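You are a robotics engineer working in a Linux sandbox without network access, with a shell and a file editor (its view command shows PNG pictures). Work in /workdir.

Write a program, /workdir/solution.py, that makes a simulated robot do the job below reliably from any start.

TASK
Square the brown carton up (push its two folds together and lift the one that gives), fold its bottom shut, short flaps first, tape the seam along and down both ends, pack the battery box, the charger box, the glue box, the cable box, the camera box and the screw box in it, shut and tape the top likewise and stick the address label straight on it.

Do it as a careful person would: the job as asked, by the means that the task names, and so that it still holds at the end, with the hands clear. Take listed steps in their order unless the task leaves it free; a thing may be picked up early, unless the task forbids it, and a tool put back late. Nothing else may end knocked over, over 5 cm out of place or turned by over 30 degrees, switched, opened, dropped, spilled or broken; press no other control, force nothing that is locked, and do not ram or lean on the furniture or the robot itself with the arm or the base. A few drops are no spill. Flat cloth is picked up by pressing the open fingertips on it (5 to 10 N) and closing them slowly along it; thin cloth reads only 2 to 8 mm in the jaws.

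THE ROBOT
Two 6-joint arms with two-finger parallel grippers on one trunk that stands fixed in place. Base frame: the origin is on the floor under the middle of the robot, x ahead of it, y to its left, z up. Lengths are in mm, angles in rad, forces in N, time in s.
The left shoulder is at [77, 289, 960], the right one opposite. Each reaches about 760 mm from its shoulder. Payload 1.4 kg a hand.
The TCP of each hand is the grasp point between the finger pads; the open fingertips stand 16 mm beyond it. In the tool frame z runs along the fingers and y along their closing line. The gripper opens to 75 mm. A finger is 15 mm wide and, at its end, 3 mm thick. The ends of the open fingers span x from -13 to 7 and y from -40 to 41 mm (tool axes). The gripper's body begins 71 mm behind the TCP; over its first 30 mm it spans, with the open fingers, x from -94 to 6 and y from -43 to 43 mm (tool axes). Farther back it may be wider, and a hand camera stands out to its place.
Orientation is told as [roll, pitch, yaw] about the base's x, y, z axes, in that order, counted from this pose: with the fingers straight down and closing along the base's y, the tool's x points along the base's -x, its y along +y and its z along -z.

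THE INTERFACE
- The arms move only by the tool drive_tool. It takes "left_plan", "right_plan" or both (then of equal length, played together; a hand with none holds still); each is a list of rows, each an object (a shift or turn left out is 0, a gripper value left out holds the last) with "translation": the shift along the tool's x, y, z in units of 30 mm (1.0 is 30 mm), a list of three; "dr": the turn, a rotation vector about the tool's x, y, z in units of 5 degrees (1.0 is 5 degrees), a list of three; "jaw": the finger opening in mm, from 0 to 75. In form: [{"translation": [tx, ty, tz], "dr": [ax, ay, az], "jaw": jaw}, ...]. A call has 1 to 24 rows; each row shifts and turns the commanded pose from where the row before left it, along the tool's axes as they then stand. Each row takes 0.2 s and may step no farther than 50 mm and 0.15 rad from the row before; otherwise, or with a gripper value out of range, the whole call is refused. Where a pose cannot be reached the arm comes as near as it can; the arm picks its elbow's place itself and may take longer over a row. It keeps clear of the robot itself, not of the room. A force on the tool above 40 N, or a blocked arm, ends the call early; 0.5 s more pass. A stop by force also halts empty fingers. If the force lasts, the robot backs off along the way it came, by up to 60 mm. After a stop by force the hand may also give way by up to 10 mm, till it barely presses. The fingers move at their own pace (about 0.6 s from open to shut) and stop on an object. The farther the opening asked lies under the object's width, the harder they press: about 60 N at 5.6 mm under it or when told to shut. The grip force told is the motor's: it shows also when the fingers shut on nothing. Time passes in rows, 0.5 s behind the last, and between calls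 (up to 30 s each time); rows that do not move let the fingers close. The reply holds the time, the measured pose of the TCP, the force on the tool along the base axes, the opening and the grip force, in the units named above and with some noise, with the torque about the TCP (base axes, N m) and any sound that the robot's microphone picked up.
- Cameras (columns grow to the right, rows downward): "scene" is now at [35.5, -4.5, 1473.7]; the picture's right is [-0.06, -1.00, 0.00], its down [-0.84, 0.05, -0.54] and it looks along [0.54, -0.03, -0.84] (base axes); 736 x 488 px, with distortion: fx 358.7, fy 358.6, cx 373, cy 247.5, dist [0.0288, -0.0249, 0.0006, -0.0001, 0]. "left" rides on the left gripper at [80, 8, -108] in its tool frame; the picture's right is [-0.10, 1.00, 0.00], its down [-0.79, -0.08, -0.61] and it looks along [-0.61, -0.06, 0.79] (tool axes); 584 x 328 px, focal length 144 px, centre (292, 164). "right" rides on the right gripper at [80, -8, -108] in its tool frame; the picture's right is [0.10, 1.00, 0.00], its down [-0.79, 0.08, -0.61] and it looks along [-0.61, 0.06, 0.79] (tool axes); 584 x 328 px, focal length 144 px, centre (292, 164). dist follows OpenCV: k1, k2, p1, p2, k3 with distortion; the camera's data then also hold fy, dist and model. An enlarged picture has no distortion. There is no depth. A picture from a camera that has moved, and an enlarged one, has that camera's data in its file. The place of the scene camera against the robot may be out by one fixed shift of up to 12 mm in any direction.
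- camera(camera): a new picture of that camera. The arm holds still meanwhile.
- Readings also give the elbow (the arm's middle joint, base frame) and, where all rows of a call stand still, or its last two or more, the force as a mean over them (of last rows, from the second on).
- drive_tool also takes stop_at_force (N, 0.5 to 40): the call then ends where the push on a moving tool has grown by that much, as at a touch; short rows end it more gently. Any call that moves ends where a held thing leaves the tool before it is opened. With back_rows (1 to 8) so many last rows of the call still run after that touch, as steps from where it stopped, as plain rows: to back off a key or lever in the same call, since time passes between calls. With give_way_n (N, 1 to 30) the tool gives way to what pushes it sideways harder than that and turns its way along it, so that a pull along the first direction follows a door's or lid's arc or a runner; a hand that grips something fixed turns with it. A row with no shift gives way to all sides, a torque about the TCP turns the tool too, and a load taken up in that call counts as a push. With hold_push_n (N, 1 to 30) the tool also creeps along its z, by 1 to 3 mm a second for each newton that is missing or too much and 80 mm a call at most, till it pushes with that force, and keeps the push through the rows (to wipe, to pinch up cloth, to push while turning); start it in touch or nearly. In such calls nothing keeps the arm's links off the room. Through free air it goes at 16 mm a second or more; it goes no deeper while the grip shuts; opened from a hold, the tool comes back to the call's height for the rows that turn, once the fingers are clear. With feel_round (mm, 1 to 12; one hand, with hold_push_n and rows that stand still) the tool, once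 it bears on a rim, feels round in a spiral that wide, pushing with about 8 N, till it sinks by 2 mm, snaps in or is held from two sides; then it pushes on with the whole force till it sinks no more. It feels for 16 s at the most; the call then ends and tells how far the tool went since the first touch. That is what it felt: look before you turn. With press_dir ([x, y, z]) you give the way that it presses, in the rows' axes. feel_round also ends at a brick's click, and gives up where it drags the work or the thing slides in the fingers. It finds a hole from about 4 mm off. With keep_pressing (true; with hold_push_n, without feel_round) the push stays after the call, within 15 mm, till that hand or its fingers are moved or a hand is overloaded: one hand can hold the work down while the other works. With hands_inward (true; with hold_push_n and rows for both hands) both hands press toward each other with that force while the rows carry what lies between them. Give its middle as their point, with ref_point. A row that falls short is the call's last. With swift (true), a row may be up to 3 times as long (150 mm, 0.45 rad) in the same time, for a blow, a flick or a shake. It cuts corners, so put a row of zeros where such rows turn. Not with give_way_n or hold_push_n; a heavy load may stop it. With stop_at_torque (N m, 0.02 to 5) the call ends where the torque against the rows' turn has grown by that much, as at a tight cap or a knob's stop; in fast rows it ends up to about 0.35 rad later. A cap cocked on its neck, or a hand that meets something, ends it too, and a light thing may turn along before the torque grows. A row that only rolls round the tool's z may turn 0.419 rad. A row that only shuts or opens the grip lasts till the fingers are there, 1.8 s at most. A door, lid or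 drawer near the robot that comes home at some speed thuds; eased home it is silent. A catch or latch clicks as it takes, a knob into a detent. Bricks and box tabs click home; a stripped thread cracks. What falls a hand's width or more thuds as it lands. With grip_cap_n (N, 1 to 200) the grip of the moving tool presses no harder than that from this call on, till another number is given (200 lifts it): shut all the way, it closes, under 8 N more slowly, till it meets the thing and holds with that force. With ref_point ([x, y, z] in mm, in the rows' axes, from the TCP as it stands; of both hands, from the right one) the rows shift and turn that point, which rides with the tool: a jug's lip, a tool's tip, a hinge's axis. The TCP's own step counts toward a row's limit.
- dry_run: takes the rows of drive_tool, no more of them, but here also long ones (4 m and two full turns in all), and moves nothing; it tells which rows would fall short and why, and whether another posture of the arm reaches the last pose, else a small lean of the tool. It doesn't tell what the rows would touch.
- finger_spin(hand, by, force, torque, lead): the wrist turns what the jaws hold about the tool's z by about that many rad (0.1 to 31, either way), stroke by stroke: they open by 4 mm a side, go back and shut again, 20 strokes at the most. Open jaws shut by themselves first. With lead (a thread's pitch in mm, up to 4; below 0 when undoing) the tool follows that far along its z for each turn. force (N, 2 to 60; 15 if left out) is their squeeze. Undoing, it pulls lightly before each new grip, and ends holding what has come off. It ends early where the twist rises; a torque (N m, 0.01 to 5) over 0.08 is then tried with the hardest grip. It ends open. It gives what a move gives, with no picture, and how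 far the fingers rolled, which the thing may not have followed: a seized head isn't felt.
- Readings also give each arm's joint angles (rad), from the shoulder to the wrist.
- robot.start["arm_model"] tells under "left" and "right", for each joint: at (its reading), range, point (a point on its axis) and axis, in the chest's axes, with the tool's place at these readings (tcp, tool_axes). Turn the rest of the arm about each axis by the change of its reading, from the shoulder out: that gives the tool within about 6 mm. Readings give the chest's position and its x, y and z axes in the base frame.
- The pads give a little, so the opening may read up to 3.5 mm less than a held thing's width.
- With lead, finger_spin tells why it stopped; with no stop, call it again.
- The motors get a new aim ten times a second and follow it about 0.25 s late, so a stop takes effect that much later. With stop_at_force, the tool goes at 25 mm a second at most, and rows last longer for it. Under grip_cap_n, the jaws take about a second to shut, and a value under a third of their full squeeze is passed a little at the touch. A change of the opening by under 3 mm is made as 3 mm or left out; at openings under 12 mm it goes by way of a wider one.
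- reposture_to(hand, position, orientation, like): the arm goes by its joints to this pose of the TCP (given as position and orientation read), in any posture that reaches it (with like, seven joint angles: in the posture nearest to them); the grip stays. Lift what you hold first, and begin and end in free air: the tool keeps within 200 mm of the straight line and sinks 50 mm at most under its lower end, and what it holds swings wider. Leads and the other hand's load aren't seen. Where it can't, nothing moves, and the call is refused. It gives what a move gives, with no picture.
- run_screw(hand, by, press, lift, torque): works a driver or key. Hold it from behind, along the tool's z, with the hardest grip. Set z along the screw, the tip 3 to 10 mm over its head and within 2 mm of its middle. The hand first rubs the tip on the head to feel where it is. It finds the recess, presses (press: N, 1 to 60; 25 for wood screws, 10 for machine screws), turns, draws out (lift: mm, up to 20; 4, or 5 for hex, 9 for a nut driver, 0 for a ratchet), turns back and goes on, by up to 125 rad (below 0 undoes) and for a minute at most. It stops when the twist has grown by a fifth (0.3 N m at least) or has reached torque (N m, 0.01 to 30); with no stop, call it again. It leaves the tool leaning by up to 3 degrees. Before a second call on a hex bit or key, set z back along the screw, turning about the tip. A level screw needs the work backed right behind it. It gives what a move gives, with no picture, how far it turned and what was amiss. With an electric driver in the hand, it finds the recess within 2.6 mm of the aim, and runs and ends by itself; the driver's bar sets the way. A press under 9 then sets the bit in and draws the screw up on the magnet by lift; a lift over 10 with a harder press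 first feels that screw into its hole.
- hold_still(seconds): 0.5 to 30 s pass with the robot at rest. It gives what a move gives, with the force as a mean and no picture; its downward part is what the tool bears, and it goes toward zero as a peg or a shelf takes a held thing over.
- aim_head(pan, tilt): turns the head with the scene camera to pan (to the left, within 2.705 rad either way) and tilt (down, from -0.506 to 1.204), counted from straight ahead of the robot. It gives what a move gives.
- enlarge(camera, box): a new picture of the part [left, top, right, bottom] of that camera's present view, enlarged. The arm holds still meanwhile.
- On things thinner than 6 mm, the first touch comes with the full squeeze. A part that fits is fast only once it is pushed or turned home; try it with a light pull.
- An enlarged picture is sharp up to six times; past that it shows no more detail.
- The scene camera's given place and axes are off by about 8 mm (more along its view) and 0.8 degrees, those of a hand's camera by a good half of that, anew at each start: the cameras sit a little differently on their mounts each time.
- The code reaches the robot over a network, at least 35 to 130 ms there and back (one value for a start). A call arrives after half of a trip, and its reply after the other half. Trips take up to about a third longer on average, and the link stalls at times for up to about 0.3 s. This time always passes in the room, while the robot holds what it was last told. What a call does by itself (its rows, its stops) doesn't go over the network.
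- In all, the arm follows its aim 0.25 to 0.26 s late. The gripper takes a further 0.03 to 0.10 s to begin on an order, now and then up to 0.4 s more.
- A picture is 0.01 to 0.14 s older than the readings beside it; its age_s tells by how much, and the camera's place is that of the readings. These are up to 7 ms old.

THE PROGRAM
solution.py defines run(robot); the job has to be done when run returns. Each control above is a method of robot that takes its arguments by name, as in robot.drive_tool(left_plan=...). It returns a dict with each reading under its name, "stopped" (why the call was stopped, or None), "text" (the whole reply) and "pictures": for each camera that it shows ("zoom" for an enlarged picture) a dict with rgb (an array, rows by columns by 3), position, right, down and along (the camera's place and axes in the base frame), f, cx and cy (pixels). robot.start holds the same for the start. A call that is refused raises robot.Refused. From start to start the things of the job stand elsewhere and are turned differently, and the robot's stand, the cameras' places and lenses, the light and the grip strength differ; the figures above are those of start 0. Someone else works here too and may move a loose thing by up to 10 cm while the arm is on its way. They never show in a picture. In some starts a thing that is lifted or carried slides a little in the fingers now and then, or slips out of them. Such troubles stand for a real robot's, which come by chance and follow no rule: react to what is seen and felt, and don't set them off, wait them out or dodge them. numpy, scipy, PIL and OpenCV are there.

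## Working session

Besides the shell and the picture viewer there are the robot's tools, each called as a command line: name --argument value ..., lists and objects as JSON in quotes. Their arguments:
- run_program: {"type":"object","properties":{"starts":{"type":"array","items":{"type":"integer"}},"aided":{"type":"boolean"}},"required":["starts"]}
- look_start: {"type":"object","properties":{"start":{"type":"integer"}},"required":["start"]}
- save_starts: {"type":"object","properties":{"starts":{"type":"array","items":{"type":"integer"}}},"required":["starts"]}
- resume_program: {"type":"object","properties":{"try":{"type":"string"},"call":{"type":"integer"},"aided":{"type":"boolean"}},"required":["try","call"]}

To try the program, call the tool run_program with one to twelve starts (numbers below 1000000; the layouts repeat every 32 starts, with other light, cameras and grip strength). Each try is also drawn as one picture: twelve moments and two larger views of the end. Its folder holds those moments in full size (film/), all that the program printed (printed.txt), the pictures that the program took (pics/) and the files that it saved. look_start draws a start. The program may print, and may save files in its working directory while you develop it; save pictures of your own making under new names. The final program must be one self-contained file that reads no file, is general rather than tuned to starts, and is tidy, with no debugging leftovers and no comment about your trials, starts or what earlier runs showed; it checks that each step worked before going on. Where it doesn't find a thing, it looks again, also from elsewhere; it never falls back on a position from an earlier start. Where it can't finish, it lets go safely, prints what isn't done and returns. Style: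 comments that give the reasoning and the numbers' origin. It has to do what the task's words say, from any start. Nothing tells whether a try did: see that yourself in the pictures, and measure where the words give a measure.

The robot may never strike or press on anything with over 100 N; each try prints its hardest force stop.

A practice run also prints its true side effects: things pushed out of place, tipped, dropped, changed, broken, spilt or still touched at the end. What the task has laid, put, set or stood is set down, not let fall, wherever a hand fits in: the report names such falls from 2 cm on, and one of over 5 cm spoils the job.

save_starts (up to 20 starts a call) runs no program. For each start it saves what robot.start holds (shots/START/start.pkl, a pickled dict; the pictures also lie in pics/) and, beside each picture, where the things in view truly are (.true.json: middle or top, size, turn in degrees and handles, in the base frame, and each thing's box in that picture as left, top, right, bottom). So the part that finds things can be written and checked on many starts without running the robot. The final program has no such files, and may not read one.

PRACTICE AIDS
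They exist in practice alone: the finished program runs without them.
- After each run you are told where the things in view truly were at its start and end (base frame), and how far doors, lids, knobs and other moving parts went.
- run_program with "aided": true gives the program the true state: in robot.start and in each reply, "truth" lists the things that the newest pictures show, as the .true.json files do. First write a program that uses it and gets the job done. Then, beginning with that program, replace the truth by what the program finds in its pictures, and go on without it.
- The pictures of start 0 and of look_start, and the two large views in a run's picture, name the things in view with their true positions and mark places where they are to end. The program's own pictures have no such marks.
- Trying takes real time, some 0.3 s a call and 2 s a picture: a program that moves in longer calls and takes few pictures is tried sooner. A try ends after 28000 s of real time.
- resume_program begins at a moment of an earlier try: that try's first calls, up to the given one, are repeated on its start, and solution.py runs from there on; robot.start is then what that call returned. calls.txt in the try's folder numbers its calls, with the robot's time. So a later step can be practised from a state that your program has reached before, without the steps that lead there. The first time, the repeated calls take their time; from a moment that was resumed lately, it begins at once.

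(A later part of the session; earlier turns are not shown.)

```bash
cd /workdir && cat src/scene.py src/plan.py
```

```text
# ---------------------------------------------------------------- what is where

# Here the arms are out of the scene camera's way.
REST = both(lambda hand: (vec(150, 540 * SIDE[hand], 1000), leaning(60 * SIDE[hand], 0, 0)))
# Pan and tilt of the head: the first shows the whole table, the others are for a second look.
HEAD = ((-0.15, 1.0), (0.2, 1.0), (-0.5, 0.95))
# Fingertip places and leanings from which the left hand looks at the table (mirrored for the right one).
# They turn every joint far enough to tell its zero from the others'.
SURVEY = (((330, 260, 900), (-20, 0, 0, 0)), ((400, 130, 880), (-30, 5, 0, -70)), ((400, 60, 900), (-35, 10, 0, 70)),
          ((430, -20, 900), (-45, 25, 25, 0)), ((350, 120, 900), (-30, 10, -35, 20)), ((450, 60, 930), (-40, 65, 0, 90)),
          ((280, 120, 900), (-45, -12, 0, -30)), ((400, 80, 900), (0, 20, -42, 0)))
# A thing counts as seen when this share of its outline lies on edges of the right colour.
SEEN = 0.5


class Scene:
    """What is known about the things on the table, and moves that keep clear of them."""

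    def __init__(self, robot, arms):
        self.robot, self.arms, self.grey = robot, arms, {}
        self.world = {key: np.zeros(len(spread)) for key, spread in ERRORS.items()}
        self.world.update({name: np.zeros(3) for name in ("gun", *BOXES)}, slip=np.zeros(6),
                          label=vec(0, 0, 0, LABEL_HEIGHT), carton=vec(0, 0, 0, 2, *[0] * 9))
        self.on_table, self.feeder, self.overview = set(), None, None

    def look(self, camera, box=None):
        if box is None:
            picture = self.robot.camera(camera=camera)["pictures"][camera]
        else:
            picture = self.robot.enlarge(camera=camera, box=box)["pictures"]["zoom"]
        view = View(picture, camera, self.arms.reply)
        # The cameras keep their exposure, so the table's grey is measured once.
        if camera not in self.grey:
            self.grey[camera] = view.table_grey(self.world)
        view.balance(self.grey[camera])
        return view

    def look_closer(self, *names):
        """An enlarged scene picture of these things, with 20 px to spare around them."""
        self.overview.q = both(lambda hand: read_joints(self.arms.reply, hand))
        corners = np.vstack([points for name in names for _, points in self.overview.shape(name, self.world)])
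        pixels, size = self.overview.pixels(corners, self.world), vec(*self.overview.light.shape[::-1])
        half = size / 2 * np.clip(((np.ptp(pixels, axis=0) + 40) / size).max(), 0.2, 1)
        middle = np.clip((pixels.min(0) + pixels.max(0)) / 2, half, size - half)
        return self.look("scene", [int(edge) for edge in (*(middle - half), *(middle + half))])

    def aim(self, pan, tilt):
        self.robot.aim_head(pan=pan, tilt=tilt)
        self.overview = self.look("scene")

    def locate(self, name, views, spread=(15, 15, 8), play=25):
        """Correct a thing's state from these views. False, with the state as it was, if it is not there."""
        before = self.world[name]
        if fit(self.world, views, [name], {name: spread}, (play, 10, 4)) > SEEN:
            return True
        self.world[name] = before
        return False

    def find(self, name, fresh=True):
        """Seek a flat thing on the whole table, if need be with the head turned elsewhere."""
        try:
            for k, aim in enumerate(HEAD):
                if fresh or k:
                    self.aim(*aim)
                place, score = search(self.overview, self.world, name, (self.on_table | {"board"}) - {name})
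                self.world[name] = np.r_[place, self.world[name][3:]]
                if score > 0.3 and self.locate(name, [self.look_closer(name) if fresh or k else self.overview], (25, 25, 12), 40):
                    self.on_table.add(name)
                    return
        finally:
            if k:
                self.aim(*HEAD[0])
        raise Failed(f"the {name} is not in sight")

    def turn_right_way_round(self, view):
        """The flat carton's upper layer has a dark slot 170 mm from its left fold and 240 from its right one."""
        state = self.world["carton"]

        def darkness(y):
            line = [[local(state, x, y + across, TABLE + 13) for across in range(-9, 10)] for x in (-120, -100, -80, 80, 100, 120)]
            return -np.nanmean(np.min(lookup(view.light, view.pixels(np.array(line), self.world)), axis=1))

        if darkness(-HALF_LONG) > darkness(HALF_LONG - 2 * HALF_WIDE):
            self.world["carton"] = np.r_[local(state, 0, -2 * HALF_WIDE, 0)[:2], wrap(state[2] + 180), state[3:]]

    def survey(self):
        """Find everything, then let both hands look at it: one fit of all the pictures gives the things' places
        together with the errors of the cameras and the arms."""
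        world, marks = self.world, ["carton", *BOXES]
        self.rest()
        self.aim(*HEAD[0])
        world["table"] = find_table(self.overview, world)
        world["board"] = find_board(self.overview, world)
        for name in ("gun", "carton", "label", *BOXES):
            self.find(name, fresh=False)
        self.feeder = world["label"][:3]
        views = [self.look_closer("carton", "gun"), self.look_closer("label", *BOXES)]
        self.turn_right_way_round(views[0])
        for hand in HANDS:
            own, mirror = [], vec(SIDE[hand], 1, SIDE[hand], SIDE[hand])
            for (x, y, z), lean in SURVEY:
                self.go(hand, tip_at(vec(x, y if hand == "left" else -y - 80, z), leaning(*mirror * lean)))
                own.append(self.look(hand))
            self.rest(hand)
            fit(world, own, marks + ["fingers"], {key: ERRORS[key] for key in (hand, hand + " camera")}, (40, 20, 10))
            views += own
        if fit(world, views, marks + ["fingers"], {**ERRORS, **dict.fromkeys(marks, (30, 30, 10))}, (8, 5, 3)) < 0.6:
            raise Failed("the cameras do not agree on where the things are")
        for hand in HANDS:
            self.arms.arm[hand].calibrate(world[hand])
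        world["table"], world["board"] = find_table(self.overview, world), find_board(self.overview, world)
        if not (self.locate("gun", views[:1]) and self.locate("label", views[1:2])):
            raise Failed("the tape gun or the label is not where it was first seen")
        self.feeder = world["label"][:3]

    def fixtures(self):
        """The blocks that stay: the board, made thick, and the feeder with the label that juts from it."""
        if self.feeder is None:
            return []
        middle, K, half = cuboid(shape_of("board", *self.world["board"]), turn(Z, self.world["board"][2]) @ turn(Y, BOARD_LEAN))
        return [(middle + 40 * K[:, 0], K, half + 40 * X), (local(self.feeder, 14, 0, TABLE + 38), turn(Z, self.feeder[2]), vec(72, 60, 38))]

    def block_of(self, name, state=None):
        state = self.world[name] if state is None else state
        if name in BOXES:
            return (*on_table(state, TABLE + BOXES[name][2] / 2), vec(*BOXES[name]) / 2)
        if name == "gun":
            return (*on_table(state, GUN_HEIGHT), vec(155, 64, 29))
        return cuboid(shape_of(name, *state), turn(Z, state[2]))

    def blocks(self, *but):
        return self.fixtures() + [self.block_of(name) for name in self.on_table - {"label", *but}]

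    def room(self, hand, pose, blocks, push=(0, 0, 0), jaw=0.0, carried=None):
        """1 or more where a pose is well within reach and clear of the blocks, below 0 where it cannot be taken.
        The robot tests its stand against the command, which lies beyond the pose by the bend of the joints."""
        arm = self.arms.arm[hand]
        q = arm.joints(*pose)
        if slack(q) < 0:
            return slack(q) / 0.1
        q = q + arm.bend(q, vec(*push))
        return min(slack(q) / 0.1, gap(arm_balls(hand, pose_for(hand, q), jaw), [STAND]) / 12,
                   gap(arm_balls(hand, pose, jaw, arm.carried if carried is None else carried), blocks) / 12)

    def go(self, hand, pose, jaw=None, but=()):
        """A free move: straight in the joints if that is clear, else raised, else drawn in toward the shoulder."""
        arms, arm = self.arms, self.arms.arm[hand]
        start, end, drawn_in = arm.q, arm.joints(*pose), arm.joints(*REST[hand])
        if slack(end) < 0:
            raise Failed(f"the {hand} hand cannot reach {np.round(pose[0])}")
        other = HANDS[hand == "left"]
        other_arm = arm_balls(other, arms.goal(other), arms.width(other), arms.arm[other].carried)
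        blocks, width = self.blocks(*but) + [STAND, TABLE_TOP], max(arms.width(hand), jaw or 0)
        pace = 0.6 if len(arm.carried) else 1.0

        def raised(q, by):
            return np.clip(q + vec(0, -by, 0, by, 0, 0), np.minimum(q, LOW + 0.05), np.maximum(q, HIGH - 0.05))

        def rating(route):
            path = [arm.goal] + arms.arc(hand, route, 0.6)
            gaps = np.array([min(gap(balls, blocks), gap_between(balls, other_arm) - 20)
                             for balls in (arm_balls(hand, step, width, arm.carried) for step in path)])
            # 20 mm are wanted, except near an end that has less itself.
            steps = np.arange(len(path))
            return 1.2 + (gaps - np.minimum(20, np.minimum(gaps[0] + 4 * steps, gaps[-1] + 4 * steps[::-1]))).min() / 10

        routes = [[start, end]] + [[start, raised(start, a), raised(end, b), end]
                                   for a, b in ((0, 0.15), (0.15, 0), (0.15, 0.15), (0, 0.3), (0.3, 0), (0.3, 0.3), (0.5, 0.5))]
        routes += [[start, raised(start, a), np.r_[start[0], drawn_in[1:]], np.r_[end[0], drawn_in[1:]], raised(end, a), end] for a in (0.2, 0.4)]
        route, mark = best_of(routes, rating)
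        if mark < -1.5:
            raise Failed(f"the {hand} hand has no clear way to {np.round(pose[0])}")
        arm.trim[:] = 0
        arms.play({hand: arms.arc(hand, route, pace)}, jaw=None if jaw is None else {hand: jaw}, push={hand: np.zeros(3)})

    def rest(self, *hands):
        for hand in hands or HANDS:
            if apart(self.arms.goal(hand), REST[hand])[0] > 30 or self.arms.width(hand) > 5:
                self.go(hand, REST[hand], jaw=0)

    def see_carton(self, *others):
        """Look at the standing carton. If it is not as expected, seek it at the middle of the brown patch, turned
        either way, and also in the other given states."""
        state = self.world["carton"]
        spread = (15, 15, 8, 6, *np.where(state[4:12] == 90, 3, 12))
        if self.locate("carton", [self.look_closer("carton")], spread):
            return
        self.aim(*HEAD[0])
        brown = patches(from_above(self.overview, self.world, self.overview.likeliest("card"), TABLE + 90) > 0.5, 150 ** 2)
        found = []
        for guess, turned in itertools.product((state, *others) if brown else (), range(-45, 46, 15)):
            trial = {**self.world, "carton": np.r_[brown[0].mean(0), guess[2] + turned, guess[3:]]}
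            found.append((fit(trial, [self.overview], ["carton"], {"carton": (50, 50, 12, 25, *spread[4:])}, (60, 25, 10, 4)), trial["carton"]))
        self.world["carton"] = max(found, key=lambda pair: pair[0], default=(0, state))[1]
        if not self.locate("carton", [self.look_closer("carton")], spread):
            self.world["carton"] = state
            raise Failed("the carton is not in sight as it should be")


# ---------------------------------------------------------------- where to work

LEDGE_PUSH = vec(2, 0, -10)
# Both arms reach a seam only when it runs slantwise, from far right to near left.
TAPING_YAW = 42.0


class Plan:
    """The work places. Each is the one nearest to a handy spot at which all the poses of its step are in reach and
    clear of the fixtures. keep_out is the space that the steps need, as balls; loose things must leave it."""

    def __init__(self, scene):
        self.scene, self.near = scene, scene.world["table"][0][0]
        self.fixtures, self.keep_out = scene.fixtures(), np.zeros((0, 4))
        flat, handy = scene.world["carton"][:3], vec(np.clip(self.near + 110, 400, 430), -50, 0)
        xs, ys = range(340, 461, 15), range(-5, -171, -15)
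        self.tipping = self.choose(places_near(handy, xs, ys, [0]), self.tipping_needs)
        self.taping = self.choose(places_near(handy + (0, -30, TAPING_YAW), xs, ys, [TAPING_YAW]), self.taping_needs)
        self.packing = self.choose([self.tipping] + places_near(self.tipping, xs, ys, [0]), self.packing_needs)
        options = places_near(flat, range(425, 561, 15), range(-60, -261, -20), (-8, 0, 8, 16))
        self.squaring = self.choose([flat] + options if abs(flat[2]) < 20 else options, self.squaring_needs)
        self.drag_route(flat)

    def choose(self, places, needs):
        """needs gives what the carton covers, a first rating and the poses, each with its push and its load."""
        best = -math.inf

        def rating(place):
            nonlocal best
            covered, mark, poses = needs(place)
            mark = min(mark, gap(covered, self.fixtures) / 12)
            for hand, pose, push, carried in poses if mark > best else ():
                mark = min(mark, self.scene.room(hand, pose, self.fixtures, push, carried=carried))
                if mark <= best:
                    break
            best = max(best, mark)
            return mark

        place, _ = best_of(places, rating)
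        covered, _, poses = needs(place)
        self.keep_out = np.vstack([self.keep_out, covered, *(arm_balls(hand, pose, 0, carried) for hand, pose, _, carried in poses)])
        self.keep_out = self.keep_out[self.keep_out[:, 2] - self.keep_out[:, 3] < TABLE + 75]
        return place

    def support(self, place, least):
        """The rating of a place that must be at least so far from the table's near edge."""
        return (place[0] - self.near - least) / 15

    def pokes(self, way, blocks):
        """For each hand the lean with which it can follow these stops, and the worse of the two ratings."""
        tips = way[-1][2] > 0
        leans = [(forward, inward) for inward in (42, 50, 58) for forward in ((70, 64, 76, 58) if tips else (40, 55, 25, 10))]

        def rating(hand, lean):
            mark = math.inf
            for stop, off in ((way[0], 40), (way[-1], 40), (way[0], 0), (way[len(way) // 2], 0), (way[-1], 0)):
                push = turn(Z, stop[1]) @ Y * -SIDE[hand] * (0 if off else 10)
                mark = min(mark, self.scene.room(hand, poke_pose(hand, stop, lean, off), blocks, push))
                if mark < -1:
                    break
            return mark

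        found = both(lambda hand: best_of(leans, functools.partial(rating, hand)))
        return both(lambda hand: found[hand][0]), min(mark for _, mark in found.values())

    def poking(self, way):
        leans, _ = self.pokes(way, self.fixtures)
        for hand, stop, off in itertools.product(HANDS, (way[0], way[-1]), (0, 40)):
            yield hand, poke_pose(hand, stop, leans[hand], off), turn(Z, stop[1]) @ Y * -SIDE[hand] * (0 if off else 10), EMPTY

    @staticmethod
    def folding(place, top):
        for hand in HANDS:
            for angle, off in ((0, 18), (90, 3)):
                for pose_of in (short_flap_pose, long_flap_pose):
                    yield hand, shifted(pose_of(hand, place, top, angle, off), (0 if angle else 35) * Z), (0, 0, 0), EMPTY

    def squaring_needs(self, place):
        def poses():
            yield "left", ledge_pose(place, -150, TABLE), (0, 0, -3), EMPTY
            yield "left", ledge_pose(place, -129, TABLE + CARD), LEDGE_PUSH, EMPTY
            for angle in (0, 30, 148):
                yield "right", lifting_pose(place, angle), (0, 0, 0), EMPTY
            yield "right", shifted(lifting_pose(place, 0), -20 * Y), (0, 0, 0), EMPTY
            yield from self.poking(moving_way(place, self.tipping, 0))
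        return flat_footprint(place, HALF_LONG + 70), self.support(place, 150), poses()

    def tipping_needs(self, place):
        def poses():
            yield from self.folding(place, TOP[1])
            for tipped in (0, 1):
                yield from self.poking(tipping_way(place, place, tipped))
        return footprint(place, (-148, 148), (-126, 126)), self.support(place, 50), poses()

    def taping_needs(self, place):
        held = gun_in_hand(np.zeros(6))

        def poses():
            for tipped, top in TOP.items():
                for along, up, pitch in ((-165, -55, 25), (-130, 12, 25), (135, 10, -55), (135, -54, -58), (180, -58, -25), (180, 55, -25)):
                    yield "right", taping_pose(place, held, along, top + up, pitch), (0, 0, 0), gun_balls(held)
                yield "left", straddle_pose(place, top, 0), (0, 0, -11), EMPTY
                yield "left", pin_pose(place, top, 0), (0, 0, -11), EMPTY
                yield from self.poking(moving_way(self.tipping, place, tipped))
        # The robot keeps its arms 30 mm farther apart than their balls need.
        pinning = arm_balls("left", pin_pose(place, TOP[1], 0), 0)
        between = min(gap_between(pinning, arm_balls("right", taping_pose(place, held, along, TOP[1] + up, pitch), 22))
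                      for along, up, pitch in ((150, 10, -55), (150, -54, -58), (195, 55, -25))) - 30
        covered = np.vstack([footprint((*place[:2], yaw), (-92, 92), (-126, 140)) for yaw in (0, place[2] / 2, place[2])])
        return covered, min(self.support(place, 65), between / 12), poses()

    def packing_needs(self, place):
        def poses():
            yield from self.folding(place, TOP[3])
            yield "left", entry_pose(place, 24), (0, 0, 0), EMPTY
            for name in BOXES:
                yield "left", packing_pose(place, name, grasps_for(name, upright=True)[0]), (0, 0, 0), EMPTY
        return footprint(place, (-92, 92), (-126, 126)), self.support(place, 40), poses()

    def label_grasp(self, place):
        """The roll and lean with which the left hand gets at the label past the shut carton, and their rating."""
        label, carton = self.scene.world["label"], (*on_table(place, MIDDLE[3]), vec(HALF_WIDE, HALF_LONG, HALF_HIGH) + CARD)
        return best_of([(roll, lean) for lean in (55, 65, 45, 75) for roll in (90, -90)], lambda grasp: min(
            *(self.scene.room("left", label_pose(label, along, LABEL_HEIGHT, *grasp), [carton], jaw=26) for along in (-95, LABEL_GRIP)),
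            *(self.scene.room("left", label_pose(label_spot(place), along, TOP[3] + up, grasp[0]), []) for along, up in ((-11, 110), (-85, 8)))))

    def labelling_needs(self, place):
        def poses():
            yield "right", dab_pose(label_spot(place), -42, 22), (0, 0, -4), EMPTY
            yield "right", dab_pose(label_spot(place), 42, 22, 40), (0, 0, 0), EMPTY
            yield from self.poking(moving_way(self.taping, place, 3))
        return footprint(place, (-92, 92), (-126, 126)), min(self.support(place, 65), self.label_grasp(place)[1]), poses()

    def drag_route(self, start):
        """Where the flat carton is dragged to: straight to the squaring place, or by way of one other."""
        end, blocks = self.squaring, self.fixtures + [STAND]
        if distance(start, end) < 1:
            return []
        least = min(10, *(gap(flat_footprint(place), blocks) for place in (start, end)))

        def swept(stops):
            return [flat_between(a, b, t) for a, b in zip([start] + stops, stops) for t in np.linspace(0, 1, 2 + int(distance(a, b) / 30))]

        def rating(stops):
            return min(min(1.3 + (gap(flat_footprint(place), blocks) - least) / 10, (local(place, 0, -HALF_WIDE, 0)[0] - self.near - 80) / 15)
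                       for place in swept(stops))

        halfway = flat_between(start, end, 0.5)
        detours = places_near(halfway, halfway[0] + np.arange(-90, 31, 30), halfway[1] + np.arange(-120, 61, 30), (start[2], halfway[2], end[2]))
        stops, _ = best_of([[end]] + [[via, end] for via in detours], rating)
        self.keep_out = np.vstack([self.keep_out, *map(flat_footprint, swept(stops))])
        return stops

    def grasp_room(self, name, state, grasp, blocks):
        """The rating of a grasp on a thing at this place, with the fingers open, and of the pose above it."""
        hand, pose = hand_for(name), compose(frame_of(name, state), grasp)
        jaw = width_in(name, grasp) + 14
        mark = self.scene.room(hand, pose, blocks, jaw=jaw, carried=EMPTY)
        return mark if mark < -1 else min(mark, self.scene.room(hand, shifted(pose, 55 * Z), blocks, jaw=jaw, carried=EMPTY))

    def out_of_the_way(self, name, state):
        """The rating of a place for a box or the gun: outside the work, and handy when its turn comes."""
        mark = gap(self.keep_out, [self.scene.block_of(name, state)]) / 8
        if mark < 0:
            return mark - 2
        standing = (*on_table(self.packing, TABLE + 95), vec(HALF_WIDE + 8, HALF_LONG + 8, 95))
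        blocks = self.scene.blocks(name, "carton") + [standing]
        return min(mark, 0.5 + best_of(grasps_for(name, upright=True), lambda grasp: self.grasp_room(name, state, grasp, blocks))[1])

    def parking(self, name, grasp):
        """The best place for a thing that will be held with this grasp, and its rating."""
        (near, right), (_, left) = self.scene.world["table"]
        state, others = self.scene.world[name], self.scene.blocks(name)
        if name == "gun":
            options = places_near(state, np.arange(near + 60, 600, 25), np.arange(max(right + 110, -760), -380, 25), range(20, 71, 10))
        else:
            # Filling up from the near left corner leaves the most room for the rest.
            corner = vec(near, min(left, 480), 0)
            options = places_near(corner, np.arange(near + 35, 560, 15), np.arange(corner[1] - 30, 0, -15), [0])
            options = [option + (0, 0, yaw) for option in options for yaw in (0, 180, -90, 90, -45, 135)]

        def rating(option):
            middle, K, half = self.scene.block_of(name, option)
            extent = np.abs(K) @ half
            mark = 1.0 if name == "gun" else min(option[0] - extent[0] - near, left - option[1] - extent[1]) / 8
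            if mark >= 0:
                mark = min(mark, (gap(footprint(option, (-half[0], half[0]), (-half[1], half[1])), others) - 12) / 10)
            if mark >= 0:
                mark = min(mark, self.grasp_room(name, option, grasp, others))
            return mark - 5 if mark < 0 else min(mark, self.out_of_the_way(name, option))

        return best_of(options, rating)
```

```bash
cd /workdir && sed -n 1,330p src/job.py
```

```text
# ---------------------------------------------------------------- the job

class Job:
    def __init__(self, robot):
        self.robot, self.arms = robot, Arms(robot)
        self.scene = Scene(robot, self.arms)
        self.world, self.plan = self.scene.world, None
        self.held, self.packed, self.gun_home = {}, set(), None

    @property
    def carton(self):
        return self.world["carton"]

    @property
    def tipped(self):
        return round(self.carton[TIPPED])

    def expect(self, entries, values):
        """Note what a move should have done to the carton, so that the next look seeks it there."""
        state = self.carton.copy()
        state[entries] = values
        self.world["carton"] = state

    def flaps(self, short):
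        """The entries of the state for the short or the long flaps that are uppermost."""
        return np.array([0, 2]) + (4 if self.tipped == 1 else 8) + (0 if short else 1)

    def check_carton(self, *others):
        self.scene.rest(*(hand for hand in HANDS if hand not in self.held))
        self.scene.see_carton(*others)

    # ---- taking and putting

    def holds(self, hand):
        """Whether the hand still has its load; a lost one is forgotten."""
        if hand in self.held and self.held[hand][0] != "label" and self.arms.width(hand) < 10:
            print(f"the {self.held[hand][0]} has slipped out")
            self.forget(hand)
        return hand in self.held

    def forget(self, hand):
        arm = self.arms.arm[hand]
        arm.load, arm.point, arm.carried = (0.0, np.zeros(3)), TIP, EMPTY
        self.held.pop(hand, None)

    def note_grip(self, hand, name, grasp):
        arm, held = self.arms.arm[hand], inverse(grasp)
        self.held[hand] = name, grasp
        self.scene.on_table.discard(name)
        if name == "gun":
            arm.load, arm.carried = (GUN_WEIGHT, held[0] + held[1] @ GUN_BALANCE), gun_balls(held)
        else:
            arm.carried = box_balls(name, held)

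    def best_grasp(self, name, grasps):
        blocks = self.scene.blocks(name)
        return best_of(grasps, lambda grasp: self.plan.grasp_room(name, self.world[name], grasp, blocks))

    def take(self, name, grasp):
        """Pick a thing up. False if it has been moved, so that the grasp must be chosen anew."""
        arms, scene, hand = self.arms, self.scene, hand_for(name)
        planned, width = compose(frame_of(name, self.world[name]), grasp), width_in(name, grasp)
        jaw = best_of((width + 24, width + 14), lambda jaw: 2 * scene.room(hand, planned, scene.blocks(name), jaw=jaw))[0]
        scene.go(hand, shifted(planned, 55 * Z), jaw=min(jaw, 75))
        if not scene.locate(name, [scene.look(hand)], play=15):
            scene.rest(hand)
            scene.find(name)
            return False
        pose = compose(frame_of(name, self.world[name]), grasp)
        if np.any(np.array(apart(pose, planned)) > (12, 8)):
            return False
        arms.line(hand, shifted(pose, 28 * Z), step=15)
        arms.settle(hand, tries=3)
        arms.line(hand, pose, step=8)
        arms.settle(hand, within=2, tries=1)
        arms.grip(hand, 0, grip_cap_n=200 if name == "gun" else 40)
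        if not 10 < arms.grip(hand, 0) < width + 8:
            arms.grip(hand, min(jaw, 75))
            arms.shift(hand, 55 * Z, step=15)
            raise Failed(f"the fingers did not close on the {name}")
        self.note_grip(hand, name, grasp)
        arms.shift(hand, 55 * Z, step=12)
        return self.holds(hand)

    def lower(self, hand, pose):
        """The last 10 mm and 2 more, so that the load stands before the fingers open."""
        arms = self.arms
        arms.line(hand, shifted(pose, 10 * Z), step=12)
        arms.settle(hand, within=2, tries=2)
        arms.line(hand, shifted(pose, -2 * Z), step=4)
        if not self.holds(hand):
            raise Failed("the load was lost on the way")
        self.forget(hand)

    def put(self, hand, place):
        name, grasp = self.held[hand]
        pose = compose(frame_of(name, place), grasp)
        self.scene.go(hand, shifted(pose, 55 * Z))
        self.lower(hand, pose)
        self.arms.grip(hand, min(self.arms.width(hand) + 16, 75), grip_cap_n=200)
        self.world[name] = np.array(place[:3])
        self.scene.on_table.add(name)
        self.arms.shift(hand, 55 * Z, step=15)
        self.scene.locate(name, [self.scene.look(hand)], play=15)

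    def refind(self, name):
        """Seek a thing that is neither in a hand nor known to be on the table."""
        if name not in self.scene.on_table and not self.holds(hand_for(name)):
            self.scene.rest()
            self.scene.find(name)

    def park(self, name):
        """Move a box or the gun out of the way of the work, to where it can be taken upright."""
        hand = hand_for(name)
        for _ in range(4):
            self.refind(name)
            if self.holds(hand):
                break
            grasps, blocks = grasps_for(name), self.scene.blocks(name)
            marks = [min(self.plan.grasp_room(name, self.world[name], grasp, blocks), 0.6) for grasp in grasps]
            likely = [grasps[k] for k in np.argsort(np.negative(marks), kind="stable")[:4] if marks[k] > -0.5]
            if not likely:
                raise Failed(f"the {name} lies out of reach")
            self.take(name, best_of(likely, lambda grasp: 0.5 + self.plan.parking(name, grasp)[1])[0])
        else:
            raise Failed(f"the {name} could not be picked up")
        self.put(hand, self.plan.parking(*self.held[hand])[0])

    def fetch(self, name):
        """Take a box or the gun with the upright grasp that its use needs."""
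        for _ in range(5):
            self.refind(name)
            if self.holds(hand_for(name)):
                return
            grasp, mark = self.best_grasp(name, grasps_for(name, upright=True))
            if mark < 0.1:
                self.park(name)
            else:
                self.take(name, grasp)
        raise Failed(f"the {name} could not be picked up")

    # ---- getting ready

    def look_round(self):
        self.scene.survey()
        self.plan, self.gun_home = Plan(self.scene), self.world["gun"].copy()

    def make_room(self):
        """Things in the way go first, the leftmost before the others; those that are only hemmed in may be free then."""
        for hand, (name, _) in list(self.held.items()):
            self.park(name)
        for limit in (-1.9, 0.6):
            for name in sorted(("gun", *BOXES), key=lambda name: -self.world[name][1]):
                self.refind(name)
                if self.plan.out_of_the_way(name, self.world[name]) < limit:
                    self.park(name)

    def see_flat(self):
        self.scene.rest()
        if not self.scene.locate("carton", [self.scene.look_closer("carton")], play=40):
            self.scene.find("carton")
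            self.scene.turn_right_way_round(self.scene.look_closer("carton"))

    def slide_flat(self, end):
        """Two fingertips press on the flat carton, 4 N each, and take it along."""
        arms, start = self.arms, self.carton[:3]
        across, blocks = turn(Z, -(start[2] + wrap(end[2] - start[2]) / 2)) @ Y, self.scene.blocks("carton")

        def poses(hand, option):
            spot = vec(0, -HALF_WIDE, TABLE + 2 * CARD) + SIDE[hand] * option[0] * across
            way = [local(flat_between(start, end, t), *spot) for t in np.linspace(0, 1, 5)]
            facing = heading(way[2] - vec(60, 300 * SIDE[hand], 0))
            return [tip_at(point, leaning(facing, option[1], 0, 60 * SIDE[hand])) for point in way]

        def rating(hand, option):
            return min(self.scene.room(hand, pose, blocks, (0, 0, -4)) for pose in poses(hand, option)[::2])

        spreads = (150, 110) if abs(across[1]) > 0.8 else (110,)
        ways = both(lambda hand: poses(hand, best_of(itertools.product(spreads, (15, 30, 45, 0, 55)), functools.partial(rating, hand))[0]))
        for hand in HANDS:
            self.scene.go(hand, shifted(ways[hand][0], 35 * Z), jaw=0)
        arms.together(lambda hand: shifted(ways[hand][0], 12 * Z), step=12)
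        arms.together(lambda hand: ways[hand][0], lambda hand: -4 * Z, step=4)
        slip = both(lambda hand: (arms.spot(hand) - arms.spot(hand, ways[hand][0])) * (1, 1, 0))
        arms.follow(both(lambda hand: [shifted(pose, slip[hand]) for pose in ways[hand][1:]]), step=8)
        for _ in range(2):
            # Friction holds the soft arms back: they go on by what they lack.
            lack = both(lambda hand: (arms.spot(hand, ways[hand][-1]) + slip[hand] - arms.spot(hand)) * (1, 1, 0))
            arms.together(lambda hand: shifted(arms.goal(hand), 0.8 * lack[hand]), step=6)
        arms.together(lambda hand: shifted(arms.goal(hand), -arms.lag(hand) * (1, 1, 0)))
        arms.together(lambda hand: shifted(arms.goal(hand), 35 * Z), lambda hand: 0 * Z, step=9)
        self.expect(slice(3), end)

    def lay_ready(self):
        """Drag the flat carton to the squaring place, 30 degrees at most at a time."""
        self.see_flat()
        stops = self.plan.drag_route(self.carton[:3]) if distance(self.carton, self.plan.squaring) > 12 else []
        for stop in stops:
            for _ in range(8):
                if distance(self.carton, stop) < (12 if stop is stops[-1] else 25):
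                    break
                self.slide_flat(flat_between(self.carton, stop, 30 / max(30, abs(wrap(stop[2] - self.carton[2])))))
                self.see_flat()
            else:
                raise Failed("the flat carton does not follow the fingers")

    # ---- squaring up

    def hold_ledge(self):
        """The lower layer's flap juts 4 mm beyond the upper one's, with a gap between them: the left fingertip feels
        for the table, goes into that gap and holds the lower layer down."""
        arms, scene = self.arms, self.scene
        arms.arm["left"].point = TIP_CORNER
        scene.go("left", ledge_pose(self.carton, -150, TABLE + 30), jaw=0, but=["carton"] if self.carton[WALLS] < 10 else ())
        if not scene.locate("carton", [scene.look("left")], (4, 4, 1), play=10):
            raise Failed("the carton is not where it was")
        place = self.carton[:3]
        arms.line("left", ledge_pose(place, -150, TABLE + 10), step=10)
        arms.settle("left")
        arms.line("left", ledge_pose(place, -150, TABLE - 5), step=4)
        table = arms.spot("left")[2]
        for ahead in (-146, -129):
            arms.line("left", ledge_pose(place, ahead, table + 6), step=4)
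            arms.settle("left", within=1, tries=3)
        arms.line("left", ledge_pose(place, -129, table + 3), push=turn(Z, place[2]) @ LEDGE_PUSH, rows=5)

    def raise_wall(self, place, angles, table, force=1.5):
        push = turn(Z, place[2]) @ vec(0, sin(angles[-1] + 30), cos(angles[-1])) * force
        self.arms.follow({"right": [lifting_pose(place, angle, table) for angle in angles]}, push={"right": push}, step=6)

    def square_once(self):
        arms, scene, table = self.arms, self.scene, TABLE + 2.5
        self.hold_ledge()
        place, walls, K = self.carton[:3], self.carton[WALLS], turn(Z, self.carton[2])
        if walls < 25:
            beside = shifted(lifting_pose(place, 0), -K @ Y * 17)
            scene.go("right", shifted(beside, 30 * Z), jaw=0, but=["carton"])
            arms.line("right", shifted(beside, 10 * Z), step=10)
            arms.settle("right", within=2, tries=2)
            arms.line("right", shifted(beside, -3 * Z), push=-4 * Z, step=4)
            table = arms.spot("right")[2]
            arms.line("right", tip_at(local(place, -35, -286, table), beside[1]), push=K @ vec(0, 5, -4), step=3)
            self.raise_wall(place, (3, 6, 10), table, 3)
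            self.raise_wall(place, (15, 20, 30, 40), table)
            self.expect(WALLS, 38)
            if not scene.locate("carton", [scene.look_closer("carton")], (8, 8, 3, 10)) or self.carton[WALLS] < 20:
                self.raise_wall(place, (30, 20, 10, 3), table, 0)
                self.expect(WALLS, 2)
                raise Failed("the right fold did not give")
            walls = 40
        else:
            walls = max(walls - 25, 20)
            scene.go("right", shifted(lifting_pose(place, walls), -K @ Y * 40), jaw=0, but=["carton"])
        # The creases spring back by a third, and less the longer they are held: so the walls go as far as they can.
        self.raise_wall(place, np.linspace(walls, 90, 6), table)
        self.raise_wall(place, (105, 120, 135, 148), table)
        arms.hold(8)
        self.raise_wall(place, (135, 120, 105, 90, 75, 60), table, 0)
        arms.shift("right", K @ vec(0, -50, 20))
        arms.line("left", arms.goal("left"), push=0 * Z, rows=3)
        arms.shift("left", K @ vec(-20, 0, 35), step=10)
        self.expect(WALLS, 88)

    def square_up(self):
        for _ in range(4):
            if self.carton[WALLS] < 25:
                self.expect(WALLS, 2)
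                self.lay_ready()
            self.square_once()
            self.arms.arm["left"].point = TIP
            self.check_carton(*(np.r_[self.carton[:3], walls, self.carton[4:]] for walls in (55, 5)))
            if self.carton[WALLS] > 85:
                return
        raise Failed("the walls spring back")

    # ---- moving the carton

    def carry(self, way_from):
        """Both fingertips squeeze the end walls with 10 N and take the carton through the stops that way_from gives."""
        arms, way = self.arms, way_from(self.carton)
        leans, mark = self.plan.pokes(way, self.scene.blocks("carton"))
        if mark < -0.6:
            raise Failed("the hands cannot get at the carton's ends")

        def go(stop, off=0.0, squeeze=0.0, lift=0.0, **options):
            arms.together(lambda hand: poke_pose(hand, stop, leans[hand], off),
                          lambda hand: turn(Z, stop[1]) @ Y * -SIDE[hand] * squeeze + lift * Z, **options)

        for hand in HANDS:
            self.scene.go(hand, poke_pose(hand, way[0], leans[hand], 40), jaw=0)
        if not self.scene.locate("carton", [self.scene.look(hand) for hand in HANDS], (8, 8, 3, 3), play=15):
            raise Failed("the carton is not where it was")
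        way = way_from(self.carton)
        go(way[0], 17)
        arms.settle(*HANDS, within=2, tries=2)
        go(way[0], 2, step=5)
        go(way[0], squeeze=10, rows=4)
        if abs(np.linalg.norm(arms.spot("left") - arms.spot("right")) - 2 * (HALF_LONG + CARD)) > 15:
            raise Failed("the fingertips are not on the end walls")
        lift = (1.5 + 0.8 * len(self.packed)) / 2
        for stop in way[1:]:
            go(stop, squeeze=10, lift=0 if stop is way[-1] else lift, step=10, swing=3)
        go(way[-1], rows=4)
        go(way[-1], 40, step=8)

    def move_to(self, place):
        for _ in range(3):
            if distance(self.carton, place) < 14:
                return
            self.carry(lambda start: moving_way(start, place, self.tipped))
            self.expect(slice(3), place)
            self.check_carton()
        raise Failed("the carton does not go where it should")

    def tip_till(self, tipped):
        self.check_carton()
        for _ in range(5):
            if self.tipped == tipped:
                return
            self.move_to(self.plan.tipping)
            before = self.carton
            self.carry(lambda start: tipping_way(start, self.plan.tipping, self.tipped))
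            self.expect([0, 1, 2, TIPPED], (*self.plan.tipping, self.tipped + 1))
            self.check_carton(before)
        raise Failed("the carton does not tip over")

    # ---- flaps
```

```bash
cd /workdir && sed -n 331,630p src/job.py; cat src/dbg.py
```

```text
    def fold(self, pose_of, normal_of, angles, force, most):
        """Both fingertips follow their flaps; each pushes the harder the more its flap lags."""
        arms, forces = self.arms, both(lambda hand: force)
        for last, angle in zip(angles, angles[1:]):
            for via in ((last + angle) / 2, angle, angle):
                arms.follow(both(lambda hand: [pose_of(hand, via), pose_of(hand, angle)]), step=9,
                            push=both(lambda hand: forces[hand] * normal_of(hand, angle)))
                lags = both(lambda hand: arms.lag(hand) @ normal_of(hand, angle))
                forces = both(lambda hand: np.clip(forces[hand] + 0.2 * lags[hand], 1, most))
                if max(lags.values()) < 8 or min(forces[hand] for hand in HANDS if lags[hand] >= 8) == most:
                    break

    def come_to_flaps(self, pose_of, normal_of, angle):
        for hand in HANDS:
            self.scene.go(hand, shifted(pose_of(hand, angle, 18), 35 * Z), jaw=0)
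        self.arms.together(lambda hand: pose_of(hand, angle, 18), step=12)
        self.arms.settle(*HANDS, within=2.5, tries=2)
        self.arms.together(lambda hand: pose_of(hand, angle), lambda hand: 2 * normal_of(hand, angle), step=6)

    def fold_short_flaps(self):
        """They stay shut only after they have been bent far in and held there."""
        self.check_carton()
        self.move_to(self.plan.tipping if self.tipped == 1 else self.plan.packing)
        arms, place, top, entries = self.arms, self.carton[:3], TOP[self.tipped], self.flaps(short=True)

        def pose_of(hand, angle, off=3.0):
            return short_flap_pose(hand, place, top, angle, off)

        def normal_of(hand, angle):
            return turn(Z, place[2]) @ vec(0, -SIDE[hand] * cos(angle), -sin(angle))

        first = min(0, *self.carton[entries])
        self.come_to_flaps(pose_of, normal_of, first)
        self.fold(pose_of, normal_of, (first, 20, 40, 60, 90, 120, 140, 155), 3, 4)
        arms.hold(4)
        arms.follow(both(lambda hand: [pose_of(hand, angle) for angle in (130, 100, 70, 50)]), push=both(lambda hand: 0 * Z), step=10)
        arms.together(lambda hand: shifted(arms.goal(hand), 75 * Z - 30 * normal_of(hand, 0)), step=20)
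        self.expect(entries, 88)
        self.check_carton()

    def crease_long_flaps(self):
        """Held shut for a while, they spring back to about 53 degrees: near enough for one hand to shut both."""
        self.check_carton()
        self.move_to(self.plan.tipping if self.tipped == 1 else self.plan.packing)
        arms, place, top, entries = self.arms, self.carton[:3], TOP[self.tipped], self.flaps(short=False)

        def pose_of(hand, angle, off=3.0):
            return long_flap_pose(hand, place, top, angle, off)

        def normal_of(hand, angle):
            return turn(Z, place[2]) @ vec(SIDE[hand] * cos(angle), 0, -sin(angle))

        first = min(self.carton[entries]) - 3
        self.come_to_flaps(pose_of, normal_of, first)
        self.fold(pose_of, normal_of, np.linspace(first, 90, 7), 5, 11)
        arms.together(lambda hand: pose_of(hand, 90), lambda hand: -9 * Z, rows=2)
        arms.hold(7)
        away = both(lambda hand: turn(Z, place[2]) @ Y * SIDE[hand])
        arms.follow(both(lambda hand: [pose_of(hand, 70), pose_of(hand, 45), shifted(pose_of(hand, 45), 20 * away[hand] + 25 * Z),
                                       shifted(pose_of(hand, 45), 150 * away[hand] + 25 * Z)]), push=both(lambda hand: 0 * Z), step=12)
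        self.expect(entries, 53)
        self.check_carton()
        if min(self.carton[entries]) < 42:
            raise Failed("a long flap springs back too far")

    # ---- tape

    def see_gun_in_hand(self):
        if not self.holds("right"):
            raise Failed("the tape gun was lost")
        views = [self.scene.look("right"), self.scene.look_closer("slip")]
        if not self.scene.locate("slip", views, (3, 1, 3, 2, 6, 3), play=15):
            raise Failed("the tape gun does not sit in the hand as it should")
        held = gun_in_hand(self.world["slip"])
        self.note_grip("right", "gun", inverse(held))
        self.arms.arm["right"].point = held[0] + held[1] @ ROLLER
        return held

    def shut_long_flaps(self, place, top):
        """The open left fingers come down astride the seam and close in as the flaps go down."""
        arms = self.arms
        arms.arm["left"].point = TIP_CORNER
        self.scene.go("left", straddle_pose(place, top, 75), jaw=75)
        arms.settle("left", within=2, tries=2)
        arms.line("left", straddle_pose(place, top, 44), step=10, jaw=68)
        for above, jaw, push in ((32, 58, (0, 0, -5)), (18, 48, (0, 0, -9)), (0, 42, (0, -2.5, -11))):
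            arms.line("left", straddle_pose(place, top, above), push=turn(Z, place[2]) @ push, step=6, jaw=jaw, rows=2)
        if arms.lag("left")[2] < -12:
            raise Failed("the long flaps do not go down")

    def lay_tape(self):
        """Up the far right end wall, along the seam and down the other end, never leaving the card: tape holds only
        where the roller has pressed it, and is cut as soon as it is pulled off the card. The soft hold lets the
        carton slide a little, so both edges are found by feel."""
        arms, scene, place, top = self.arms, self.scene, self.carton[:3], TOP[self.tipped]
        K, held, aside = turn(Z, place[2]), inverse(self.held["right"][1]), 0.0

        def roll(along, height, pitch, push=(0, 0), step=7):
            nonlocal aside
            arms.line("right", taping_pose(place, held, along, height, pitch, aside), push=K @ vec(0, *push), step=step, swing=4)
            if not self.holds("right"):
                raise Failed("the tape gun was lost")
            off, along, height = K.T @ (arms.spot("right") - vec(*place[:2], 0))
            aside = np.clip(aside - 0.5 * off, -14, 14)
            return along, height

        scene.go("right", taping_pose(place, held, -190, top - 20, 25))
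        self.shut_long_flaps(place, top)
        roll(-160, top - 55, 25, step=15)
        held = self.see_gun_in_hand()
        roll(-150, top - 55, 25)
        arms.settle("right", within=3)
        arms.heard = ""
        wall, _ = roll(-135, top - 55, 25, (4, 0))
        wall, _ = roll(wall, top - 55, 25, (4, 0))
        wall, _ = roll(wall, top - 12, 25, (4, 1))
        for up in range(-6, 24, 4):
            along, _ = roll(wall, top + up, 25, (4, 1))
            if along > wall + 10:
                break
        _, height = roll(along + 8, top + 12, 22, (1, -4))
        for along in (70, 105):
            _, height = roll(wall + along, height, 20, (1, -6))
        # The tape now holds the flaps; the left hand makes way and holds the carton by the far flap.
        arms.shift("left", 40 * Z, push=0 * Z, step=10)
        arms.arm["left"].point = TIP
        scene.go("left", pin_pose(place, top, 40), jaw=0, but=["carton"])
        arms.line("left", pin_pose(place, top, 0), push=-11 * Z, step=6)
        for along, pitch in ((140, 10), (175, 0), (205, -25), (235, -50)):
            _, height = roll(wall + along, height, pitch, (1, -6))
        for beyond in range(245, 285, 4):
            along, lower = roll(wall + beyond, height, -55, (1, -4))
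            if lower < height - 8:
                break
        along, _ = roll(along, lower - 5, -58, (-4, -1))
        along, _ = roll(along, top - 30, -58, (-4, -1))
        for down in (1, 3, 4):
            along, height = roll(along, top - 55, -58, (-4, -down))
            if height < top - 48:
                break
        roll(along + 25, top - 55, -45)
        roll(along + 42, top - 58, -25)
        roll(along + 42, top + 55, -25, step=12)
        arms.shift("left", vec(0, 30, 40), push=0 * Z, step=12)
        self.expect(np.r_[self.flaps(short=True), self.flaps(short=False)], 90)

    def tape(self):
        self.check_carton()
        if self.holds("right") and distance(self.carton, self.plan.taping) > 30:
            self.park("gun")
        if not self.holds("right"):
            self.move_to(self.plan.taping)
            self.world["slip"] = np.zeros(6)
            self.fetch("gun")
            self.check_carton()
        self.lay_tape()
        self.scene.rest("left")
        self.put("right", self.world["gun"])
        self.check_carton()

    # ---- packing

    def pack(self, name):
        arms, scene = self.arms, self.scene
        if not self.holds("left"):
            self.check_carton()
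            self.move_to(self.plan.packing)
        self.fetch(name)
        place, grasp = self.carton[:3], self.held["left"][1]
        entry = best_of((entry_pose(place, lean) for lean in (12, 18, 24, 30)), lambda pose: scene.room("left", pose, []))[0]
        inside = packing_pose(place, name, grasp)
        scene.go("left", entry)
        arms.settle("left", within=3, tries=2)
        arms.line("left", blend(entry, inside, 0.8), step=15)
        self.lower("left", inside)
        self.packed.add(name)
        arms.grip("left", arms.width("left") + 9, grip_cap_n=200)
        arms.line("left", blend(inside, entry, 0.2), step=8)
        arms.line("left", entry, step=20)

    # ---- label

    def take_label(self):
        arms, scene, plan = self.arms, self.scene, self.plan
        self.check_carton()
        if not scene.locate("label", [scene.look_closer("label")], (8, 8, 3)):
            scene.find("label")
        if plan.labelling_needs(self.carton[:3])[1] < 0.5:
            self.move_to(plan.choose(places_near(self.carton, range(325, 461, 15), range(-20, -261, -20), range(0, 61, 15)), plan.labelling_needs))
        place, grasp = self.world["label"], plan.label_grasp(self.carton)[0]
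        scene.go("left", label_pose(place, -95, LABEL_HEIGHT + 10, *grasp), jaw=26)
        arms.line("left", label_pose(place, -75, LABEL_HEIGHT, *grasp), step=12)
        arms.settle("left")
        arms.line("left", label_pose(place, LABEL_GRIP, LABEL_HEIGHT, *grasp), step=6)
        arms.settle("left", tries=2)
        arms.grip("left", 0)
        self.held["left"] = "label", grasp[0]
        arms.follow({"left": [label_pose(place, LABEL_GRIP - back, LABEL_HEIGHT + up, *grasp) for back, up in ((10, 8), (30, 25), (60, 60), (100, 150))]}, step=7)
        # It hangs on from the fingertips, sagging a little.
        arms.arm["left"].carried = np.array([(0, 0.2 * grasp[0] / 90 * z, 16 + z, 38) for z in (30, 70)])

    def stick_label(self):
        arms, scene = self.arms, self.scene
        if not self.holds("left"):
            self.take_label()
        top, spot, roll = TOP[3], label_spot(self.carton), self.held["left"][1]
        scene.go("left", label_pose(spot, -11, top + 110, roll))
        arms.line("left", label_pose(spot, -11, top + 88, roll))
        arms.settle("left")
        arms.follow({"left": [label_pose(spot, along, top + up, roll) for along, up in ((-11, 70), (-21, 55), (-31, 35), (-39, 15), (-42, 5))]}, step=6)
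        arms.arm["left"].carried = EMPTY

        def dab(along, across, then=lambda: None):
            arms.line("right", dab_pose(spot, along, across, 12), step=15)
            arms.line("right", dab_pose(spot, along, across), push=-4 * Z, step=4)
            then()
            arms.line("right", dab_pose(spot, along, across, 12), push=0 * Z, step=6)

        def let_go():
            arms.grip("left", 14)
            arms.line("left", label_pose(spot, -85, top + 8, roll), step=5)
            self.forget("left")

        scene.go("right", dab_pose(spot, 42, 0, 40), jaw=0)
        dab(42, 0, let_go)
        arms.line("left", label_pose(spot, -130, top + 50, roll))
        scene.rest("left")
        for along, across in ((0, 0), (-42, 22), (-42, -22), (42, -22), (42, 22)):
            dab(along, across)
        arms.shift("right", 40 * Z)
        self.check_carton()
        self.world["label"] = np.r_[spot, top]
        if not scene.locate("label", [scene.look_closer("carton")]):
            raise Failed("the label is not on the carton")

    def return_gun(self):
        for _ in range(4):
            self.refind("gun")
            if self.holds("right"):
                self.put("right", self.gun_home)
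            # Well within the 50 mm and 30 degrees that are allowed.
            if np.linalg.norm((self.world["gun"] - self.gun_home)[:2]) < 25 and abs(wrap(self.world["gun"][2] - self.gun_home[2])) < 15:
                return
            blocks = self.scene.blocks("gun")
            self.take("gun", best_of(grasps_for("gun"), lambda grasp: min(self.plan.grasp_room("gun", state, grasp, blocks)
                                                                         for state in (self.world["gun"], self.gun_home)))[0])
        raise Failed("the tape gun could not be put back")

    # ---- the whole

    def steps(self):
        closing = lambda end: [(f"fold the short {end} flaps", self.fold_short_flaps), (f"fold the long {end} flaps", self.crease_long_flaps),
                               (f"tape the {end}", self.tape)]
        return [("look round", self.look_round), ("make room", self.make_room), ("square the carton up", self.square_up),
                ("turn its bottom up", lambda: self.tip_till(1)), *closing("bottom"), ("stand it upright", lambda: self.tip_till(3)),
                *((f"pack the {name} box", functools.partial(self.pack, name)) for name in BOXES),
                *closing("top"), ("stick the label on", self.stick_label), ("put the tape gun back", self.return_gun),
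                ("clear the hands", self.scene.rest)]

    def back_off(self):
        """Stop pushing, then draw the hands back along their fingers and up."""
        arms = self.arms
        arms.together(arms.pose, lambda hand: 0 * Z, rows=3)
        for hand in HANDS:
            if not self.holds(hand):
                self.forget(hand)
            p, R = arms.goal(hand)
            away = best_of(((p - back * R[:, 2] + up * Z, R) for back, up in ((35, 35), (0, 45), (40, 0), (0, 0))),
                           lambda pose: 1 + self.scene.room(hand, pose, []))[0]
            arms.line(hand, away, step=12)

    def attempt(self, name, step):
        """Each step begins by looking, so after a mishap it can simply be begun again."""
        for _ in range(3):
            try:
                step()
                return True
            except (Failed, self.robot.Refused) as trouble:
                print(f"{name}: {trouble}")
            try:
                self.back_off()
            except (Failed, self.robot.Refused) as trouble:
                print(f"backing off: {trouble}")
        return False


def run(robot):
    job = Job(robot)
    steps = job.steps()
    for k, (name, step) in enumerate(steps):
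        if not job.attempt(name, step):
            print("Not done:", "; ".join(name for name, _ in steps[k:]))
            return
    print("The parcel is packed, taped and labelled.")


# ======== development logging (never part of the final file)
import copy, pickle, time, traceback
np.set_printoptions(precision=1, suppress=True, linewidth=250)
LOGF = open('log.txt', 'w'); REC = {'views': {}, 'fits': [], 'states': []}; TRUTH = {}; NOW = {'n': 0, 't': 0, 'depth': 0}
def log(*a):
    print(f"[{NOW['n']:3d} {NOW['t']:4.0f}]" + ' ' * NOW['depth'], *a, file=LOGF, flush=True)
class Spy:
    def __init__(s, robot): s._r = robot; s.start = robot.start; s.Refused = robot.Refused
    def __getattr__(s, name):
        f = getattr(s._r, name)
        def g(**k):
            r = f(**k); NOW['n'] += 1; NOW['t'] = r.get('t', NOW['t'])
            for t in r.get('truth', []): TRUTH[t['name'].replace('brown carton ', '')] = dict(t, n=NOW['n'])
            return r
        return g
def true_of(name):
    if name == 'carton':
        s = ''
        if 'inside' in TRUTH: s += f"inside {TRUTH['inside'].get('top')} {TRUTH['inside'].get('yaw')} "
        for k, t in TRUTH.items():
            if 'now' in t and t['n'] == NOW['n'] and k != 'back wall': s += ''.join(w[0] for w in k.replace(' flap', '').split()) + f"={t['now']:.0f} "
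        return s
    t = TRUTH.get({'gun': 'red tape gun', 'slip': 'red tape gun', 'label': 'address label'}.get(name, name + ' box'))
    return t and f"{t.get('centre')} {t.get('yaw')} tilt {t.get('tilt')} @{t['n']}"
_look = Scene.look
def look(self, camera, box=None):
    v = _look(self, camera, box); v.n = NOW['n']
    REC['views'][v.n] = {k: x for k, x in vars(v).items() if k not in ('rgb', 'light', 'tint', 'matches')}; REC['grey'] = self.grey
    return v
Scene.look = look
_fit = fit
def fit(world, views, names, free, plays):
    before = copy.deepcopy(world); t0 = time.process_time(); share = _fit(world, views, names, free, plays)
    REC['fits'].append((NOW['n'], before, [v.n for v in views], names, free, plays, share, copy.deepcopy(world)))
    if len(names) == 1: log(f'FIT {names[0]} {share:.2f}', [v.n for v in views], world[names[0]], '| true', true_of(names[0]))
    else: log(f'FIT {share:.2f} cpu {time.process_time() - t0:.1f}', {k: world[k] for k in free if k in ERRORS})
    return share
_send = Arms.send
def send(self, commands, jaw, options):
    try: _send(self, commands, jaw, options)
    finally:
        r = self.reply
        log(f'm{len(commands) - 1}', *(f"{h[0]}:{np.round(self.spot(h)).astype(int)} lag{np.round(self.lag(h)).astype(int)} P{np.round(self.arm[h].push).astype(int)} w{self.width(h):.0f}" for h in commands[0]),
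            r['stopped'] or '', *(v for k, v in r.items() if 'sound' in k or 'heard' in k or 'reach' in k))
Arms.send = send
def traced(name, f):
    def g(self, *a, **k):
        log('>', name, *(x for x in a if isinstance(x, (str, int)) or (isinstance(x, np.ndarray) and x.size < 5))); NOW['depth'] += 1
        try: return f(self, *a, **k)
        except Exception as e:
            log('EXC', name, repr(e)); raise
        finally: NOW['depth'] -= 1
    return g
for _n in ('look_round make_room take put park slide_flat hold_ledge square_once carry fold_short_flaps crease_long_flaps see_gun_in_hand shut_long_flaps lay_tape tape pack '
           'take_label stick_label return_gun back_off').split():
    if hasattr(Job, _n): setattr(Job, _n, traced(_n, getattr(Job, _n)))
STOP_AFTER = None
_attempt = Job.attempt
def attempt(self, name, step):
    log('=====', name)
    REC['states'].append((NOW['n'], name, pickle.dumps((self.world, {h: vars(a) for h, a in self.arms.arm.items()}, self.scene.on_table, self.scene.feeder, self.scene.grey,
                                                        self.held, self.packed, self.gun_home, self.plan and {k: v for k, v in vars(self.plan).items() if k != 'scene'}))))
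    try: ok = _attempt(self, name, step)
    except Exception:
        log(traceback.format_exc()); print(traceback.format_exc()[-700:]); ok = False
    if name == 'look round' and ok:
        REC['world'] = copy.deepcopy(self.world); p = self.plan
        log('PLAN', p.tipping, p.taping, p.packing, p.squaring, 'table', self.world['table'].ravel(), 'board', self.world['board'])
        for k in ('carton', 'gun', 'label', *BOXES): log(k, self.world[k][:3], true_of(k))
    pickle.dump(REC, open('rec.pkl', 'wb'))
    return ok and name != STOP_AFTER
Job.attempt = attempt
_run = run
def run(robot):
    _run(Spy(robot))
```

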